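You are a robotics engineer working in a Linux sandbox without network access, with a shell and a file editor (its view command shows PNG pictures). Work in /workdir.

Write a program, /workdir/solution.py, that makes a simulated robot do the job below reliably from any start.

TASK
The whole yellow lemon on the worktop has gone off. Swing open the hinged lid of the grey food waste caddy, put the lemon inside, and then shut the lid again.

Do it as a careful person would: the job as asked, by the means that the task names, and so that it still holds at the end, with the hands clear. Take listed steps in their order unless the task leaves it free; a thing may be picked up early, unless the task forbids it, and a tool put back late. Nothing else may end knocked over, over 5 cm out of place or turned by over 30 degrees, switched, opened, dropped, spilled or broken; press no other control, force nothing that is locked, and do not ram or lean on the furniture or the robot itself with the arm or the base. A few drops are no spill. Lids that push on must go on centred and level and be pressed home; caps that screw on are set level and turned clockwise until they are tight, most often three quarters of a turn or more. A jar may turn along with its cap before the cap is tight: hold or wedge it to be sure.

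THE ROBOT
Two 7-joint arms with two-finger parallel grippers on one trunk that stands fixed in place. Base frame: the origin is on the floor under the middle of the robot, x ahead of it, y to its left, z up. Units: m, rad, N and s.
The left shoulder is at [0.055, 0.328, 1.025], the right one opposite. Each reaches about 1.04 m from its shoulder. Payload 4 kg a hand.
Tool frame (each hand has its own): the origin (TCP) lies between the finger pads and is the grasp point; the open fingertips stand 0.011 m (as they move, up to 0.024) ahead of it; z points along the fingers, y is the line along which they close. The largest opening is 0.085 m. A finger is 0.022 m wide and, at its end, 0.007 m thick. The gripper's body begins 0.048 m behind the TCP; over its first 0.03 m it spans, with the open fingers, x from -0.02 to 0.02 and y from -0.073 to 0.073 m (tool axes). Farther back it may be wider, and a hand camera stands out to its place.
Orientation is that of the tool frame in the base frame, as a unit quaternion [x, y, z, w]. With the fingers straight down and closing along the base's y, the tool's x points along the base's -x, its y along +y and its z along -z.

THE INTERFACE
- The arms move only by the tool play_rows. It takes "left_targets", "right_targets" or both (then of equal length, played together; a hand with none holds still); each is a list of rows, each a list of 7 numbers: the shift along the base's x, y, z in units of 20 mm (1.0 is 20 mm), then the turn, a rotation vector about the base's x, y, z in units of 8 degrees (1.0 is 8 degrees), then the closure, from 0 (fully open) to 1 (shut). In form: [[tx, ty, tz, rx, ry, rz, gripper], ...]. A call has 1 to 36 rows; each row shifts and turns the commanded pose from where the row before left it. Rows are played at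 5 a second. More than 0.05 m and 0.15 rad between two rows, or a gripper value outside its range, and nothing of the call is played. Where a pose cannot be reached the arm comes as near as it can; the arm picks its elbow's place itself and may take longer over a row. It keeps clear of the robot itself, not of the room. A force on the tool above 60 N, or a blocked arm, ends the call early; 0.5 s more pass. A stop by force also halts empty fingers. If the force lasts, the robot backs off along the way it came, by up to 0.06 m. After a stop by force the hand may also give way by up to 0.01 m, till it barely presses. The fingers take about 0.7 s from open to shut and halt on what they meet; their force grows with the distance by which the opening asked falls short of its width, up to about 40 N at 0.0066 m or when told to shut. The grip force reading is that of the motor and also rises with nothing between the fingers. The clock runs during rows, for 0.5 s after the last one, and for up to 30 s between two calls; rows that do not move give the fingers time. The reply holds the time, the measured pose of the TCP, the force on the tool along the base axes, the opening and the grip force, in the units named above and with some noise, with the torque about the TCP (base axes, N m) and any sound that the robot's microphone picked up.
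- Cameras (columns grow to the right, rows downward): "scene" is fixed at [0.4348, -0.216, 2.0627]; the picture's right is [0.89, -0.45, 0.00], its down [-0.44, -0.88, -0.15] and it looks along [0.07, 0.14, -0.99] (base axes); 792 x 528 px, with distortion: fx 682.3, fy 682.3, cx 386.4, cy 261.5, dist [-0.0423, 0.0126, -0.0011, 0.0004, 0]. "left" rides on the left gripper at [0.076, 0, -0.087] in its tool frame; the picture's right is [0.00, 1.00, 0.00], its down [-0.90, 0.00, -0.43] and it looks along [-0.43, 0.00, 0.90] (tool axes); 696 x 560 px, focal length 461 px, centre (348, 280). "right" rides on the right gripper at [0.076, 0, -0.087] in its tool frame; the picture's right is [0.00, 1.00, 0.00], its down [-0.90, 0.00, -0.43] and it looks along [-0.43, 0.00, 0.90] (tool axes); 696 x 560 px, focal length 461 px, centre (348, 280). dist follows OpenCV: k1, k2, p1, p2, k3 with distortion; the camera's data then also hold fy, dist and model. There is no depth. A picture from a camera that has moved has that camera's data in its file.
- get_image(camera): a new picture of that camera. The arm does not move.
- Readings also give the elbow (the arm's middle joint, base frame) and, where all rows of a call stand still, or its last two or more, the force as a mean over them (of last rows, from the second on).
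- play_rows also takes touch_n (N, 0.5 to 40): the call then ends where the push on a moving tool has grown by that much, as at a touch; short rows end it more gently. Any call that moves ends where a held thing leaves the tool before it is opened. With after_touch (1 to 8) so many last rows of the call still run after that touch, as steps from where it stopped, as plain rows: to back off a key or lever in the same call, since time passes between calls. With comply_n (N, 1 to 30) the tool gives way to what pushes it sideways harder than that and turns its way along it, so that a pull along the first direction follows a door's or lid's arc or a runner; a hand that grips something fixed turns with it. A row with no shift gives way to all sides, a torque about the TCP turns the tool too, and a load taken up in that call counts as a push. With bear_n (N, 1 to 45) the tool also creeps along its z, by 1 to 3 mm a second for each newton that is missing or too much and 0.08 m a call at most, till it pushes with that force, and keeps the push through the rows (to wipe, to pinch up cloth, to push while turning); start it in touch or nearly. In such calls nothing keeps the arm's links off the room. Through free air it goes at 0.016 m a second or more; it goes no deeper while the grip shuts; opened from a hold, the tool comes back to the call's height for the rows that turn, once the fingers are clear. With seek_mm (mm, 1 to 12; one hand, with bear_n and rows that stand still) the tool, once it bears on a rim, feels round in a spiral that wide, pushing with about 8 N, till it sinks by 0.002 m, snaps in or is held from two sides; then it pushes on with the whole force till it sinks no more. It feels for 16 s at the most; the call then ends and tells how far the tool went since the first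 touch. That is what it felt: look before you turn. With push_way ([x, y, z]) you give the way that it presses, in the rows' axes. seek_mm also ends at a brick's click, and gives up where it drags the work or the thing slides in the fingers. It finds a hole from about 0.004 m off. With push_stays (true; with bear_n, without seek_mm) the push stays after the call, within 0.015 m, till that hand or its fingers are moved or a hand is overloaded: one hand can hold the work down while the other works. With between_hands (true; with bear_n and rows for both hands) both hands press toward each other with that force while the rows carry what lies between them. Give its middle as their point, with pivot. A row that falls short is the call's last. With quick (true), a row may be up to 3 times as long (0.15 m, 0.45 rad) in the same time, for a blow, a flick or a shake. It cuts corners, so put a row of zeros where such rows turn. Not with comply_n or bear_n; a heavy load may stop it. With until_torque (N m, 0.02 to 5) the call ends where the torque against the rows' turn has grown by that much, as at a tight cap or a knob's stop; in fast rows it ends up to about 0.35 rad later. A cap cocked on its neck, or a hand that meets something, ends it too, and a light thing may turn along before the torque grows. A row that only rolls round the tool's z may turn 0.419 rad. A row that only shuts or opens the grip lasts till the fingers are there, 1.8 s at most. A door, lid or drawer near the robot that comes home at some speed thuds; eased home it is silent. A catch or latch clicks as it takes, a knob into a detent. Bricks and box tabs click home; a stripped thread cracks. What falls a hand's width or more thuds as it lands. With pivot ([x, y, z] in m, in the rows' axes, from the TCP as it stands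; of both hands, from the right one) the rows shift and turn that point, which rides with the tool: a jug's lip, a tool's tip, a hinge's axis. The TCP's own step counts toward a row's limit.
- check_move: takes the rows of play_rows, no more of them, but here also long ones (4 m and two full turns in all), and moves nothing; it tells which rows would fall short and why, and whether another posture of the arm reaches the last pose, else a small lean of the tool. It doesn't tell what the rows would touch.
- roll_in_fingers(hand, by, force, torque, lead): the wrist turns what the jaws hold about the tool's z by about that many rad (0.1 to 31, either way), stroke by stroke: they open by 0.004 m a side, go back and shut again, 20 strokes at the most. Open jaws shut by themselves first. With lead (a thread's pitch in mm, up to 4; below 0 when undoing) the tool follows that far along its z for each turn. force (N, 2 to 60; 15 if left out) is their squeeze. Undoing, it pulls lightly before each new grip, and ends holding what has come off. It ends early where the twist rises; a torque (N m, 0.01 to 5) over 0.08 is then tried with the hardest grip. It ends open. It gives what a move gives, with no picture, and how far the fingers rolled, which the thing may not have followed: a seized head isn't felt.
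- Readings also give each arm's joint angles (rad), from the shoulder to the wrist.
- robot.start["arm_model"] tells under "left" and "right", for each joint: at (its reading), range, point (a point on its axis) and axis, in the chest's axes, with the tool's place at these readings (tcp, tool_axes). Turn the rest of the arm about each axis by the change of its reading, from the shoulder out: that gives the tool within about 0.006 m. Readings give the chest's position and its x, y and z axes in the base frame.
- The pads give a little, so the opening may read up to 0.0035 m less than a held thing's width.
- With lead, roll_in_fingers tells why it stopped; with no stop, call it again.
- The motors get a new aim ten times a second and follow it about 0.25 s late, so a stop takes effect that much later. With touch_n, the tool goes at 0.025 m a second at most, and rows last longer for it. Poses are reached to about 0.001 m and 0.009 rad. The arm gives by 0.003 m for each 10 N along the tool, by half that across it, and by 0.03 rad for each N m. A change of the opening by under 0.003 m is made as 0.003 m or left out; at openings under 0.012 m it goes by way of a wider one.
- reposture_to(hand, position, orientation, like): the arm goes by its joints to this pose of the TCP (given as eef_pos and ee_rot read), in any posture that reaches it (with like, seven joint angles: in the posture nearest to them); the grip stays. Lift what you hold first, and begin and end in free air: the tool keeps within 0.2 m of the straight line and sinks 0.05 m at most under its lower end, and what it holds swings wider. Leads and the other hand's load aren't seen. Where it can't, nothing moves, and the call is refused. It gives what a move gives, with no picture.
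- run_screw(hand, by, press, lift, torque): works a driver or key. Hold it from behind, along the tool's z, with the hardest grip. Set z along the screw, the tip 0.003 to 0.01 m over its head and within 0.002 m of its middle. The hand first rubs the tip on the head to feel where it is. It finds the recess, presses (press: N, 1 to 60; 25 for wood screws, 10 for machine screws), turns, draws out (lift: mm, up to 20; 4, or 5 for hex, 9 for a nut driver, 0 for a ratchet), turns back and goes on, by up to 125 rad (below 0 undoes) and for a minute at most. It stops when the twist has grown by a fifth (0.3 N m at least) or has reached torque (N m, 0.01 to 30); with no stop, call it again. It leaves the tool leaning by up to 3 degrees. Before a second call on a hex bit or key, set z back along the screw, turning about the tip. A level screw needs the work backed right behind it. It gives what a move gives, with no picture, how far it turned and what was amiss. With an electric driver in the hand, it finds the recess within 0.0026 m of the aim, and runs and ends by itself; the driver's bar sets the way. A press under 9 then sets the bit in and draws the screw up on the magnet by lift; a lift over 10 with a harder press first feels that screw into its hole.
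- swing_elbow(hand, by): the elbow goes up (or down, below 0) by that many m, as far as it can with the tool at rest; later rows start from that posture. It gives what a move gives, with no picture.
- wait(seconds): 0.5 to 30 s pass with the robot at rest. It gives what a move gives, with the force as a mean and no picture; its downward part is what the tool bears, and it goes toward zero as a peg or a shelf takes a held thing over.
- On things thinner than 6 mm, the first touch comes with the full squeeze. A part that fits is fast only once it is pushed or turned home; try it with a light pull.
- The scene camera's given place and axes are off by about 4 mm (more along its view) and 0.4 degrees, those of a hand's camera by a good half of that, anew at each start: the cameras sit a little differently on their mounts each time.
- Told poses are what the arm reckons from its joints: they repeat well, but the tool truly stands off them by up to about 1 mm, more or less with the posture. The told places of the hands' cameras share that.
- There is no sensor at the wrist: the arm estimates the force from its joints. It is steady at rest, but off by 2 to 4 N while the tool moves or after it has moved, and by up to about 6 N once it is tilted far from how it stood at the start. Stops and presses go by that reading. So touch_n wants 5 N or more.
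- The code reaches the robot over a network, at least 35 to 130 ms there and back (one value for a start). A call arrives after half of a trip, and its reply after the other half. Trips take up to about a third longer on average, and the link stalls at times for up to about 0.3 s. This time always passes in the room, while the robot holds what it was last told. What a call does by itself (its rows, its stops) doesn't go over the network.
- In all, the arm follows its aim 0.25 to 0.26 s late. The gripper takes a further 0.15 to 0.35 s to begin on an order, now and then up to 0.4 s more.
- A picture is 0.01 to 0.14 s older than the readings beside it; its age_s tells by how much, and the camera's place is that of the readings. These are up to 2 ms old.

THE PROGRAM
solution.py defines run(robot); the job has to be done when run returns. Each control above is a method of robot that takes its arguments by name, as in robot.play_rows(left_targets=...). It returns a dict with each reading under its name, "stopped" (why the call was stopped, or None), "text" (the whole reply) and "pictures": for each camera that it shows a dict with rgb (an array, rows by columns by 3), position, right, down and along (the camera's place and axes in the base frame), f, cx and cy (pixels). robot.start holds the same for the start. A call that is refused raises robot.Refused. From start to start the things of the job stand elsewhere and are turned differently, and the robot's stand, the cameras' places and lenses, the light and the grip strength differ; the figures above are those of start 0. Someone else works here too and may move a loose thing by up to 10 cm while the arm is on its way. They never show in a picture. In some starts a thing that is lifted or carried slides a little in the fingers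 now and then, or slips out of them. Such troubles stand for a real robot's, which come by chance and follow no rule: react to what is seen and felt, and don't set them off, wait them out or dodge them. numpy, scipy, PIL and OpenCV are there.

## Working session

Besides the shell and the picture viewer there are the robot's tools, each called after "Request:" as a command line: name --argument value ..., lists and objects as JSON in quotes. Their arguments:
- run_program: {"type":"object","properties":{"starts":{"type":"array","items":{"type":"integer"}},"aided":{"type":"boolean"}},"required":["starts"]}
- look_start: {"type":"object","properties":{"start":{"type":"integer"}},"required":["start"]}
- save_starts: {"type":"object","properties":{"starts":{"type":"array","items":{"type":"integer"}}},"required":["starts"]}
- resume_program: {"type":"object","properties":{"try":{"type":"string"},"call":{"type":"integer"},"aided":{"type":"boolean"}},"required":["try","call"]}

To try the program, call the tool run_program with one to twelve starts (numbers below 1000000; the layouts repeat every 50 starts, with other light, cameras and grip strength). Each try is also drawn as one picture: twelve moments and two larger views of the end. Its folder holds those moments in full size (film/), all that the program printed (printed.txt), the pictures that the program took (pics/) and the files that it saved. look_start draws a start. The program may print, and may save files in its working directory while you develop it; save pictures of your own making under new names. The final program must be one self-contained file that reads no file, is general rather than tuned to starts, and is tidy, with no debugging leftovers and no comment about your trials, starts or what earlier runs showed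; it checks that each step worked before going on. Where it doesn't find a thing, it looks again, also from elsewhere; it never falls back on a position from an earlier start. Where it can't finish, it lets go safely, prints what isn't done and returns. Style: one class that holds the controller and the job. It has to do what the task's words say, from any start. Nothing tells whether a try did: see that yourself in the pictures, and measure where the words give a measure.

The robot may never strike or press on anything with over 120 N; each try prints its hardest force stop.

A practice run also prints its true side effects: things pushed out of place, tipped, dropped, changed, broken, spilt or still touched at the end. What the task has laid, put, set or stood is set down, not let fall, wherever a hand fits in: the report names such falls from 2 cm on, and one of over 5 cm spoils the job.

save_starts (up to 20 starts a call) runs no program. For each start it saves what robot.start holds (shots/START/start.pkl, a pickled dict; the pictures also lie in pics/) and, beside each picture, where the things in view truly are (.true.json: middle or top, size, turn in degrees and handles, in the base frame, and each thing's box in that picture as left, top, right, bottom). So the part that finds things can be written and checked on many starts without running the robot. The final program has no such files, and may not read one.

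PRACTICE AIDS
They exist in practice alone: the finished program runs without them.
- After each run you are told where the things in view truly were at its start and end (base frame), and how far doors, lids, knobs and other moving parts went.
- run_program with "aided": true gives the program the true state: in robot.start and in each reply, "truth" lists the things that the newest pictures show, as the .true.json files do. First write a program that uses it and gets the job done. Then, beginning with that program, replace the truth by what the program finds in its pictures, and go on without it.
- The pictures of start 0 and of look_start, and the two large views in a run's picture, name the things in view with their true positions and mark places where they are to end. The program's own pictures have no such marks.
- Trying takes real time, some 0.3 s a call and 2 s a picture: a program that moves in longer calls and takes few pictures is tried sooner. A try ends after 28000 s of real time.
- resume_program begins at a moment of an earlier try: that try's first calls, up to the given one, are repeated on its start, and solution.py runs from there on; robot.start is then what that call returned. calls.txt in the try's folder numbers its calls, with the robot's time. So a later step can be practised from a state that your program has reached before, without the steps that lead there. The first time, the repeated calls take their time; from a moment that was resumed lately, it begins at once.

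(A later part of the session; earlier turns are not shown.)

```bash
cd /workdir && cmp dev/main.py solution.py && wc -l dev/main.py && sed -n 1,520p dev/main.py
```

```text
1035 dev/main.py
"""Swing the food waste caddy's lid open by its tab, set the lemon down inside and shut the lid."""
import cv2
import numpy as np
from scipy.spatial.transform import Rotation, Slerp

UP = np.array([0.0, 0.0, 1.0])
RANDOM = np.random.default_rng(0)
WORKTOP = 0.9
CLEAR_DEPTH = 0.39  # behind this much of the worktop stand the tap and the washing-up

SIDE = {"left": 1, "right": -1}
UPPER_ARM, FOREARM, HAND = 0.4208, 0.3145, 0.3096
FULL_OPENING = 0.0853
CAMERA_PLACE = np.array([0.076, 0.0, -0.087])
CAMERA_AXES = {"right": (0, 1, 0), "down": (-0.902, 0, -0.4317), "along": (-0.4317, 0, 0.902)}

# The caddy's frame: origin under its middle, x toward the tab, z up. The lid's frame starts at the hinge.
HINGE = np.array([-0.095, 0.0, 0.189])
TAB = np.array([0.1955, 0.0, 0.004])
TAB_SECTION = np.array([(190, 0, 6.5), (196, 0, 6.5), (197.5, 0, 5), (197.5, 0, 3), (196, 0, 1.8), (190, 0, 1.8)]) / 1000
TAB_WIDTH = 0.07
RIM, RIM_RADIUS = np.array([(0.187, 0, 0.005), (0.187, 0, 0.007)]), 0.005  # the lid's rounded edge beside the tab
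OPEN = np.radians(108)
ARC = np.linspace(0, OPEN, 13)
CADDY_FLOOR = 0.004
QUARTER_TURN = np.array([0, 0, 0, np.pi / 2, 0, 0])
LEMON_RADIUS, LEMON_REACH = 0.029, 0.04
NO_BALLS = np.zeros((0, 4))

# Pinches of the tab's two ends: where across the pad they lie, the hand's roll, and the hand's range
# of lean toward the hinge, on the way and with the lid shut (degrees, 0 is square to the lid).
PINCHES = [(-0.0085, 0, (-135, 42.5), (-110, 42.5)), (0.0085, 0, (-200, -45), (-92, -45))]
PINCHES += [(-0.009, roll, (-50, 42.5), (-3, 42.5)) for roll in (-14, -7, 7, 14)]


# ---------------------------------------------------------------- geometry

def unit(v):
    return v / np.linalg.norm(v, axis=-1, keepdims=True)


def turn(axis, angle):
    """Rotation matrices about a coordinate axis."""
    c, s = np.cos(angle), np.sin(angle)
    i, j = (axis + 1) % 3, (axis + 2) % 3
    R = np.zeros(np.shape(angle) + (3, 3))
    R[..., axis, axis] = 1
    R[..., i, i], R[..., i, j], R[..., j, i], R[..., j, j] = c, -s, s, c
    return R


def frames(poses):
    """Positions and rotations for rows of x, y, z, yaw and two tilts."""
    return poses[..., :3], turn(0, poses[..., 4]) @ turn(1, poses[..., 5]) @ turn(2, poses[..., 3])


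def placed(points, origin, axes):
    return origin[..., None, :] + points @ np.swapaxes(axes, -1, -2)


def beyond(a, b):
    """Signed distance from the region where both a and b are negative."""
    return np.hypot(np.maximum(a, 0), np.maximum(b, 0)) + np.minimum(np.maximum(a, b), 0)


def outside(x, y, half_x, half_y, radius):
    """Signed distance from a rounded rectangle."""
    return beyond(np.abs(x) - half_x + radius, np.abs(y) - half_y + radius) - radius


def caddy_gap(points, lid, with_bail=True):
    """Signed distance from the caddy's wall, lid and folded carrying handle."""
    x, y, z = np.moveaxis(points, -1, 0)
    side = outside(x, y, 0.088, 0.101, 0.033) + 0.07 * np.clip(0.188 - z, 0, 0.188)
    gap = beyond(np.abs(side - 0.003) - 0.0035, z - 0.188)
    if with_bail:
        gap = np.minimum(gap, beyond(np.maximum(outside(x + 0.064, y, 0.068, 0.117, 0.01), -side), np.abs(z - 0.156) - 0.009))
    x, z = x - HINGE[0], z - HINGE[2]
    x, z = x * np.cos(lid) + z * np.sin(lid), z * np.cos(lid) - x * np.sin(lid)
    return np.minimum(gap, beyond(outside(x - 0.096, y, 0.091, 0.104, 0.035), np.abs(z - 0.006) - 0.001) - 0.005)


def minimise(cost, start, spread, rounds=12, count=160):
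    """Cross-entropy search; cost takes one candidate per row."""
    mean = best = np.array(start, float)
    cover = np.diag(np.square(spread))
    for _ in range(rounds):
        tries = np.vstack([best, mean, RANDOM.multivariate_normal(mean, cover, count)])
        costs = cost(tries)
        elite = tries[np.argsort(costs)[:count // 8]]
        cover = 0.3 * cover + 0.7 * (elite - mean).T @ (elite - mean) / len(elite)
        mean, best = elite.mean(0), elite[0]
    return best, costs.min()


def penalty(slack):
    """Cost of margins that are comfortable from 1 on and broken below 0."""
    return (np.maximum(1 - slack, 0) ** 2 + 20 * np.maximum(-slack, 0)).sum(-1)


# ---------------------------------------------------------------- arm and hand

def shoulder(hand):
    return np.array([0.06, 0.33 * SIDE[hand], 1.025])


def joints_for(hand, p, R):
    """The six angles that give a tool pose with the elbow at its highest."""
    wrist = p - HAND * R[..., 2] - shoulder(hand)
    span = np.linalg.norm(wrist, axis=-1)
    swing = np.arctan2(wrist[..., 1], wrist[..., 0])
    bend = np.arccos(np.clip((span ** 2 - UPPER_ARM ** 2 - FOREARM ** 2) / (2 * UPPER_ARM * FOREARM), -1, 1))
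    lean = np.arccos(wrist[..., 2] / span) - np.arctan2(FOREARM * np.sin(bend), UPPER_ARM + FOREARM * np.cos(bend))
    M = turn(1, -lean - bend) @ turn(2, -swing) @ R * [-1, -1, 1]
    return np.stack([swing, lean, bend, np.arctan2(M[..., 1, 2], M[..., 0, 2]),
                     np.arccos(np.clip(M[..., 2, 2], -1, 1)), np.arctan2(M[..., 2, 1], -M[..., 2, 0])], -1)


def elbow_at(hand, q):
    return shoulder(hand) + UPPER_ARM * (turn(2, q[..., 0]) @ turn(1, q[..., 1]))[..., 2]


def pose_for(hand, q):
    fore = turn(2, q[..., 0]) @ turn(1, q[..., 1] + q[..., 2])
    R = fore @ turn(2, q[..., 3]) @ turn(1, q[..., 4]) @ turn(2, q[..., 5]) * [-1, -1, 1]
    return elbow_at(hand, q) + FOREARM * fore[..., 2] + HAND * R[..., 2], R


def rest_joints(hand):
    return np.array([1.35 * SIDE[hand], 0.0, 1.45, 0.0, 1.55, 0.0])


def pad_tip(width):
    """How far the fingertips stand ahead of the TCP at an opening."""
    return np.sqrt(0.0575 ** 2 - (width / 2 - 0.0057) ** 2) - 0.033


def pinch_depth(roll):
    """How far the middle of a pinched tab lies behind the fingertips."""
    return 0.004 + TAB_WIDTH / 2 * abs(np.sin(roll)) if roll else 0.0025


def seat(pinch, lean):
    """How far out from its place on the tab a pinch stands when the pads touch the lid's rim."""
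    across, roll, _ = pinch
    gaps = np.arange(-0.002, 0.008, 0.0002)
    rim = placed((RIM[:, None] - TAB - np.outer(gaps, [1, 0, 0])).reshape(-1, 3), np.zeros(3), turn(1, lean))
    reach = pinch_depth(roll) + TAB_WIDTH / 2 * abs(np.sin(roll))
    clear = beyond(np.abs(rim[..., 0] + across) - 0.011, -rim[..., 2] - reach) > RIM_RADIUS
    return gaps[clear.reshape(np.shape(lean) + (2, -1)).all(-2).argmax(-1)]


def hand_balls(width, with_fingertips=True):
    """The hand as rows of x, y, z and radius in the tool frame."""
    y, tip = width / 2, pad_tip(width)
    half = [(0, 0.046 + 0.4 * y, -0.038, 0.013), (0, 0.059, -0.062, 0.015), (0, 0.055, -0.084, 0.015),
            (0, 0.036, -0.056, 0.02), (0, 0.022, -0.08, 0.028), (0.06, 0.028, -0.154, 0.025)]
    if with_fingertips:
        half += [(0, y + 0.012, tip - 0.03, 0.011)] + [(x, y + 0.004, tip - 0.005, 0.007) for x in (-0.006, 0.006)]
    middle = [(0, 0, z, 0.041) for z in np.arange(-0.115, -0.28, -0.025)]
    middle += [(-0.042, 0, -0.1, 0.025), (0.082, 0, -0.098, 0.026), (0.06, 0, -0.154, 0.025)]
    return np.vstack([half, np.array(half) * [1, -1, 1, 1], middle])


# ---------------------------------------------------------------- pictures

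def project(view, points):
    local = (points - view["position"]) @ np.column_stack([view["right"], view["down"], view["along"]])
    x, y = np.moveaxis(local[..., :2] / np.maximum(local[..., 2:], 0.01), -1, 0)
    if view.get("dist") is not None:
        k1, k2, p1, p2, k3 = view["dist"]
        r = np.minimum(x * x + y * y, 2.0)
        gain = 1 + r * (k1 + r * (k2 + r * k3))
        x, y = x * gain + 2 * p1 * x * y + p2 * (r + 2 * x * x), y * gain + p1 * (r + 2 * y * y) + 2 * p2 * x * y
    return np.stack([view["cx"] + view["f"] * x, view["cy"] + view.get("fy", view["f"]) * y], -1)


def sight(view, pixels):
    """Unit rays through pixels."""
    matrix = np.array([[view["f"], 0, view["cx"]], [0, view.get("fy", view["f"]), view["cy"]], [0, 0, 1.0]])
    lens = np.zeros(5) if view.get("dist") is None else np.array(view["dist"], float)
    flat = cv2.undistortPoints(pixels.reshape(-1, 1, 2).astype(float), matrix, lens)[:, 0]
    return unit(flat[:, :1] * view["right"] + flat[:, 1:] * view["down"] + view["along"])


def in_view(view, points):
    pixels = project(view, points)
    return ((pixels > 3) & (pixels < np.array(view["rgb"].shape[1::-1]) - 4)).all(-1)


def sample(image, pixels):
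    flat = pixels.reshape(-1, pixels.shape[-2], 2).astype(np.float32)
    return cv2.remap(image, flat, None, cv2.INTER_LINEAR).reshape(*pixels.shape[:-1], -1)


def gradients(view, blur):
    known = view.setdefault("gradients", {})
    if blur not in known:
        image = cv2.GaussianBlur(np.sqrt(view["rgb"].astype(np.float32) / 255), (0, 0), blur)
        known[blur] = [cv2.Sobel(image, cv2.CV_32F, 1 - k, k) * blur / 8 for k in (0, 1)]
    return known[blur]


def support(view, blur, points, tangents, origin, axes):
    """From 0 to 1 for each outline point: how clearly the picture shows an edge along its tangent."""
    pixels = project(view, placed(points, origin, axes))
    way = project(view, placed(points + 0.001 * tangents, origin, axes)) - pixels
    way /= np.linalg.norm(way, axis=-1, keepdims=True) + 1e-9
    gx, gy = (sample(slope, pixels) for slope in gradients(view, blur))
    across = np.linalg.norm(gx * way[..., 1:] - gy * way[..., :1], axis=-1)
    along = np.linalg.norm(gx * way[..., :1] + gy * way[..., 1:], axis=-1)
    edge = np.maximum(across - along, 0)
    return edge / (edge + 0.03)


def polyline(corners, count):
    """Evenly spaced points and their tangents."""
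    corners = np.asarray(corners, float)
    run = np.r_[0, np.cumsum(np.linalg.norm(np.diff(corners, axis=0), axis=1))]
    marks = (np.arange(count) + 0.5) / count * run[-1]
    points = np.column_stack([np.interp(marks, run, column) for column in corners.T])
    return points, unit(np.diff(corners, axis=0))[np.searchsorted(run, marks) - 1]


def ring(half_x, half_y, radius, height, count):
    """A level rounded rectangle, anticlockwise."""
    angles = np.linspace(0, np.pi / 2, 12) + np.pi / 2 * np.arange(4)[:, None]
    x = np.array([[1], [-1], [-1], [1]]) * (half_x - radius) + radius * np.cos(angles)
    y = np.array([[1], [1], [-1], [-1]]) * (half_y - radius) + radius * np.sin(angles)
    corners = np.column_stack([x.ravel(), y.ravel(), np.full(x.size, height)])
    return polyline(np.vstack([corners, corners[0]]), count)


def contour(points, tangents, radius, eye, side=None):
    """The silhouette of a tube round a line; by default the outer one of an anticlockwise line."""
    side = np.sign((eye - points)[:, 2:]) if side is None else side
    return points + radius * side * unit(np.cross(tangents, eye - points)), tangents


def pad_edges(width):
    """The edges of both finger pads that the hand's camera sees, in the tool frame."""
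    lines = [((0.0108, y, -0.024), (0.0108, y, 0.005)) for y in (0.0016, 0.0067)]
    lines += [((-0.0108, 0, -0.024), (-0.0108, 0, 0.005)), ((-0.007, 0, 0.0109), (0.007, 0, 0.0109)),
              ((0.0108, 0.002, -0.0263), (0.0108, 0.006, -0.0263)), ((0.0096, 0.001, 0.0097), (0.0096, 0.006, 0.0097)),
              ((-0.009, 0, -0.0263), (0.009, 0, -0.0263))]
    parts = [polyline((np.array(line) + [0, width / 2, 0]) * [1, side, 1], 7) for line in lines for side in (1, -1)]
    return [np.vstack(column) for column in zip(*parts)]


def tab_edges(eye):
    """The outline of the tab as an eye sees it, all in the lid's frame."""
    rays = unit((TAB_SECTION - eye) * [1, 0, 1])
    bearings = np.cross(rays, rays.mean(0))[:, 1]
    a, b, half = TAB_SECTION[bearings.argmin()], TAB_SECTION[bearings.argmax()], np.array([0, TAB_WIDTH / 2, 0])
    return [polyline([a - half, a + half], 10), polyline([b - half, b + half], 10),
            polyline([a - half, b - half], 4), polyline([a + half, b + half], 4)]


def caddy_edges(eye, lid):
    """The caddy's outline points and tangents that an eye sees, all in the caddy's frame."""
    swing = turn(1, -lid)
    lid_eye = (eye - HINGE) @ swing
    points, tangents = ring(0.0905, 0.1035, 0.0345, 0.006, 80)
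    free = (points[:, 0] < 0) | (np.abs(points[:, 1]) > 0.037)
    slab = contour(points[free] + [0.096, 0, 0], tangents[free], 0.0055, lid_eye)
    points, tangents = ring(0.092, 0.105, 0.035, 0.012 if lid_eye[2] > 0.006 else 0.0, 48)
    face = points + [0.096, 0, 0], tangents
    parts = [(p @ swing.T + HINGE, t @ swing.T) for p, t in [slab, face] + tab_edges(lid_eye)]
    bail = np.array([(0, 0.115, 0.164), (-0.116, 0.115, 0.152), (-0.127, 0.104, 0.152)])
    bail = polyline(np.vstack([bail, bail[::-1] * [1, -1, 1]]), 20)
    parts += [contour(*bail, 0.003, eye, side) for side in (1, -1)]
    parts.append(contour(*ring(0.092, 0.105, 0.037, 0.184, 40), 0.0038, eye))
    if lid:
        parts += [ring(0.094, 0.107, 0.04, 0.188, 40), ring(0.087, 0.1, 0.033, 0.188, 40), ring(0.072, 0.086, 0.029, 0.007, 24)]
    points, tangents = (np.vstack(column) for column in zip(*parts))
    rays = points[:, None] + np.arange(0.008, 0.3, 0.002)[:, None] * unit(eye - points)[:, None]
    seen = caddy_gap(rays, lid, with_bail=False).min(1) > -0.0015
    return points[seen], tangents[seen]


def visible_edges(view, pose, lid):
    origin, axes = frames(pose)
    points, tangents = caddy_edges((view["position"] - origin) @ axes, lid)
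    keep = in_view(view, placed(points, origin, axes)) & ~hidden(view, placed(points, origin, axes))
    return points[keep], tangents[keep]


def fit_caddy(views, pose, lid, spread, blurs):
    """Move the caddy's model onto the pictures' edges; gives the score and the pose."""
    spread = np.array([spread, spread, 0.001, spread * 8, 0.003, 0.003])
    for blur in blurs:
        edges = [visible_edges(view, pose, lid) for view in views]
        if min(len(points) for points, _ in edges) < 20:
            return 0.0, pose

        def cost(poses):
            unlevel = (((poses[:, [2, 4, 5]] - [WORKTOP, 0, 0]) / [0.001, 0.004, 0.004]) ** 2).sum(1)
            seen = [support(view, blur, *edge, *frames(poses)) for view, edge in zip(views, edges)]
            return 0.003 * unlevel - np.hstack(seen).mean(1)

        pose, value = minimise(cost, pose, spread, 8, 96)
        spread = spread / 2
    return -value, pose


def evidence(view, pose, lid):
    """How much more of the caddy's outline the picture shows than chance would; fair between open and shut."""
    edges = visible_edges(view, pose, lid)
    return (support(view, 1.2, *edges, *frames(pose)) - 0.25).sum() if len(edges[0]) else 0.0


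def hidden(view, points):
    """Which points the robot's own hand, or what it holds, covers."""
    balls = view.get("covers", NO_BALLS)
    rays, centres = unit(points - view["position"]), balls[:, :3] - view["position"]
    ahead = rays @ centres.T
    return ((ahead > 0) & ((centres ** 2).sum(1) - ahead ** 2 < balls[:, 3] ** 2)).any(1)


def pose_grid(xs, ys, yaws):
    x, y, yaw = np.meshgrid(xs, ys, yaws)
    return np.column_stack([x.ravel(), y.ravel(), np.full(x.size, WORKTOP), yaw.ravel(), np.zeros((x.size, 2))])


def peaks(poses, scores, apart):
    """The four best poses that lie so far apart."""
    found = []
    for _ in range(4):
        found.append(poses[scores.argmax()])
        scores = np.where(np.linalg.norm(poses[:, :2] - found[-1][:2], axis=1) < apart, -np.inf, scores)
    return found


def search_caddy(view):
    """Rough poses, up to quarter turns, of plain rounded rectangles at the height of the caddy's top."""
    poses = pose_grid(np.arange(0.2, 1, 0.0125), np.arange(-0.85, 0.7, 0.0125), np.arange(0, np.pi, np.pi / 18))
    poses = poses[in_view(view, poses[:, :3] + 0.19 * UP)]
    busy = np.sqrt(sum((slope ** 2).sum(-1) for slope in gradients(view, 1.5)))
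    busy = cv2.GaussianBlur(busy / (busy + 0.03), (0, 0), 3)
    points, tangents = ring(0.096, 0.109, 0.04, 0.192, 32)
    inner = np.vstack([points * [k, k, 1] for k in (0.75, 0.4)])[::2]
    scores = np.concatenate([support(view, 3, points, tangents, *frames(some)).mean(1)
                             - sample(busy, project(view, placed(inner, *frames(some)))).mean((1, 2))
                             for some in np.array_split(poses, len(poses) // 10000 + 1)])
    return peaks(poses, scores, 0.04)


def search_near(view, pose, lid, span):
    """Rough poses of the caddy within a span of a known one."""
    edges, steps = visible_edges(view, pose, lid), np.linspace(-span, span, 25)
    if len(edges[0]) < 20:
        return []
    poses = pose_grid(pose[0] + steps, pose[1] + steps, pose[3] + 3 * steps[::2])
    return peaks(poses, support(view, 3, *edges, *frames(poses)).mean(1), span / 7)


def caddy_guesses(view, near):
    """Rough poses and lid angles of the caddy: near a pose if one is given, else anywhere in the picture."""
    if near is not None:
        return [(rough, lid) for lid in (0.0, OPEN) for rough in search_near(view, near, lid, 0.13)]
    return [(rough + quarter * QUARTER_TURN, lid) for rough in search_caddy(view) for quarter in range(4) for lid in (0.0, OPEN)]


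def yellow_blobs(view, height):
    """Centre, heading and size of each lemon-yellow patch, taken to lie at a height; the yellowest first."""
    r, g, b = np.moveaxis(cv2.GaussianBlur(view["rgb"].astype(np.float32), (0, 0), 1), -1, 0)
    yellow = (g - b - np.abs(r - g)) / (np.maximum(r, g) + 15)
    mask = cv2.morphologyEx((yellow > 0.25).astype(np.uint8), cv2.MORPH_OPEN, np.ones((3, 3)))
    count, labels, stats, _ = cv2.connectedComponentsWithStats(mask)
    found = []
    for label in 1 + np.flatnonzero(stats[1:count, cv2.CC_STAT_AREA] > 60):
        patch = labels == label
        strength = np.percentile(yellow[patch], 75)
        core = patch & (yellow > 0.5 * strength)
        rays = sight(view, cv2.convexHull(cv2.findNonZero(core.astype(np.uint8))))
        middle = unit(rays.mean(0))
        plane = np.linalg.svd(middle[None])[2][1:]
        m = cv2.moments((1000 * rays @ plane.T / (rays @ middle)[:, None]).astype(np.float32))
        if m["m00"] <= 0 or middle[2] > -0.2 or strength < 0.36:
            continue
        middle = unit(middle + np.array([m["m10"], m["m01"]]) / m["m00"] / 1000 @ plane)
        depth = (height - view["position"][2]) / middle[2]
        spread, ways = np.linalg.eigh(np.array([[m["mu20"], m["mu11"]], [m["mu11"], m["mu02"]]]) / m["m00"])
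        axis = ways[:, 1] @ plane
        axis -= middle * axis[2] / middle[2]
        found.append((strength, view["position"] + depth * middle, np.arctan2(axis[1], axis[0]), 0.004 * np.sqrt(spread) * depth))
    return [blob[1:] for blob in sorted(found, key=lambda blob: -blob[0])]


def worktop_edge(view, origin):
    """The worktop's inward direction and its front edge's offset along it: where the wood begins."""
    x, y = np.meshgrid(*[np.arange(-0.6, 0.6, 0.008)] * 2)
    offsets = np.stack([x, y, 0 * x], -1)
    grey = np.median(sample(view["rgb"], project(view, origin + ring(0.05, 0.05, 0.02, 0.2, 40)[0])), 0)
    colour = cv2.blur(sample(view["rgb"], project(view, origin + offsets)) / np.maximum(grey, 1), (2, 2))
    seen = in_view(view, origin + offsets)
    wood, offsets = (colour[..., 2] < 0.72 * colour[..., 0])[seen], offsets[seen]
    ways = turn(2, np.radians(np.arange(-70, 71, 2)))[..., 0]
    steps = []
    for inward in ways:
        bins = np.round(offsets @ inward / 0.01).astype(int) + 100
        share = np.bincount(bins, wood, 200) / (np.bincount(bins, minlength=200) + 5)
        steps.append([share[k:k + 8].sum() - share[k - 8:k].sum() for k in range(70, 100)])
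    way, k = np.unravel_index(np.argmax(steps), np.shape(steps))
    return ways[way], origin @ ways[way] + (k - 30.5) * 0.01


class CaddyJob:
    """The controller of both arms and the steps of the job. A step that can't be done raises RuntimeError."""

    def __init__(self, robot):
        self.robot = robot
        self.state = dict(robot.start)
        self.aim = {hand: self.pose(hand) for hand in SIDE}
        self.opening = dict.fromkeys(SIDE, FULL_OPENING)
        self.load = dict.fromkeys(SIDE, NO_BALLS)
        self.mounts = {hand: self.calibrate(hand) for hand in SIDE}
        self.caddy = None
        self.lid = 0.0
        self.inward, self.front = None, None
        self.picked_at = None

    # ------------------------------------------------------------ moving

    def pose(self, hand):
        return np.array(self.state[hand + "_eef_pos"]), Rotation.from_quat(self.state[hand + "_ee_rot"]).as_matrix()

    def width(self, hand):
        return self.state[hand + "_gripper_width"]

    def note(self, hand, reply):
        """Take in a reply; tells whether the hand stands where it was sent."""
        self.state.update(reply)
        (p, R), (aim_p, aim_R) = self.pose(hand), self.aim[hand]
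        arrived = (not reply["stopped"] and not any("out of reach" in key for key in reply)
                   and np.linalg.norm(p - aim_p) < 0.01 and Rotation.from_matrix(R @ aim_R.T).magnitude() < 0.08)
        if not arrived:
            self.aim[hand] = p, R
        return arrived

    def rows(self, hand, p, R, step):
        """Even rows from the present aim through the poses, and the pose after each row."""
        p = np.vstack([self.aim[hand][0], p])
        R = Rotation.from_matrix(np.vstack([self.aim[hand][1][None], np.reshape(R, (-1, 3, 3))]))
        lengths = np.maximum(np.linalg.norm(np.diff(p, axis=0), axis=1), (R[1:] * R[:-1].inv()).magnitude() / 4)
        run = np.r_[0, np.cumsum(lengths / step + 1e-9)]
        marks = np.linspace(0, run[-1], int(np.ceil(run[-1])) + 1)
        p, R = np.column_stack([np.interp(marks, run, column) for column in p.T]), Slerp(run, R)(marks)
        rows = np.column_stack([np.diff(p, axis=0) / 0.02, (R[1:] * R[:-1].inv()).as_rotvec() / np.radians(8),
                                np.full(len(p) - 1, 1 - self.opening[hand] / FULL_OPENING)])
        return rows, p[1:], R[1:].as_matrix()

    def follow(self, hand, p, R, step=0.025, **options):
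        """Move through the poses by so much a row; tells whether the last one was reached."""
        rows, p, R = self.rows(hand, p, R, step)
        for part in np.array_split(np.arange(len(rows)), (len(rows) + 35) // 36):
            self.aim[hand] = p[part[-1]], R[part[-1]]
            if not self.note(hand, self.robot.play_rows(**{hand + "_targets": rows[part].tolist()}, **options)):
                return False
        return True

    def grip(self, hand, opening):
        self.opening[hand] = opening
        row = [0.0] * 6 + [1 - opening / FULL_OPENING]
        self.note(hand, self.robot.play_rows(**{hand + "_targets": [row] * 3}))

    def raise_elbow(self, hand):
        """Bring the arm back to the posture that the plans assume."""
        lack = elbow_at(hand, joints_for(hand, *self.aim[hand]))[2] - self.state[hand + "_elbow"][2]
        if lack > 0.015:
            try:
                self.note(hand, self.robot.swing_elbow(hand=hand, by=float(lack)))
            except self.robot.Refused:
                pass

    def take_posture(self, hand, q):
        """Go by the joints to these angles; tells whether it got there."""
        p, R = self.aim[hand] = pose_for(hand, q)
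        like = np.insert(q, 2, 0) * np.array([-SIDE[hand], 1, SIDE[hand], 1, SIDE[hand], 1, SIDE[hand]])
        try:
            return self.note(hand, self.robot.reposture_to(hand=hand, position=p.tolist(), like=like.tolist(),
                                                           orientation=Rotation.from_matrix(R).as_quat().tolist()))
        except self.robot.Refused:
            self.aim[hand] = self.pose(hand)
            return False

    def unfold(self, hand, height):
        """From any posture, by way of a height, to the rest posture: beside the trunk and out of the scene camera's way."""
        p, R = self.aim[hand]
        self.follow(hand, p + max(height - p[2], 0.01) * UP, R)
        self.take_posture(hand, rest_joints(hand))

    def sweep(self, hand, p, R):
        """Go round the caddy to a pose and raise the elbow there; tells whether it got there."""
        first = joints_for(hand, *self.aim[hand])
        first[5] += 2 * np.pi * round((SIDE[hand] * self.state[hand + "_joint angles"][6] - first[5]) / (2 * np.pi))
        cost, *poses = self.plan_route(hand, first, (p, R), self.load[hand])
        arrived = np.isfinite(cost) and self.follow(hand, *poses)
        if not self.state["stopped"]:
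            self.raise_elbow(hand)
        return arrived

    def travel(self, hand, p, R):
        """Go to a pose through free air, with the other arm at rest; tells whether it got there."""
        for other in set(SIDE) - {hand}:
            self.rest(other)
        for _ in range(3):
            if self.sweep(hand, p, R):
                return True
            if self.state["stopped"]:
                break
        return False

    def resting(self, hand):
        q = rest_joints(hand)
        return (np.linalg.norm(self.pose(hand)[0] - pose_for(hand, q)[0]) < 0.05
                and np.linalg.norm(self.state[hand + "_elbow"] - elbow_at(hand, q)) < 0.035)

    def rest(self, hand):
        if not self.resting(hand) and self.caddy is not None:
```

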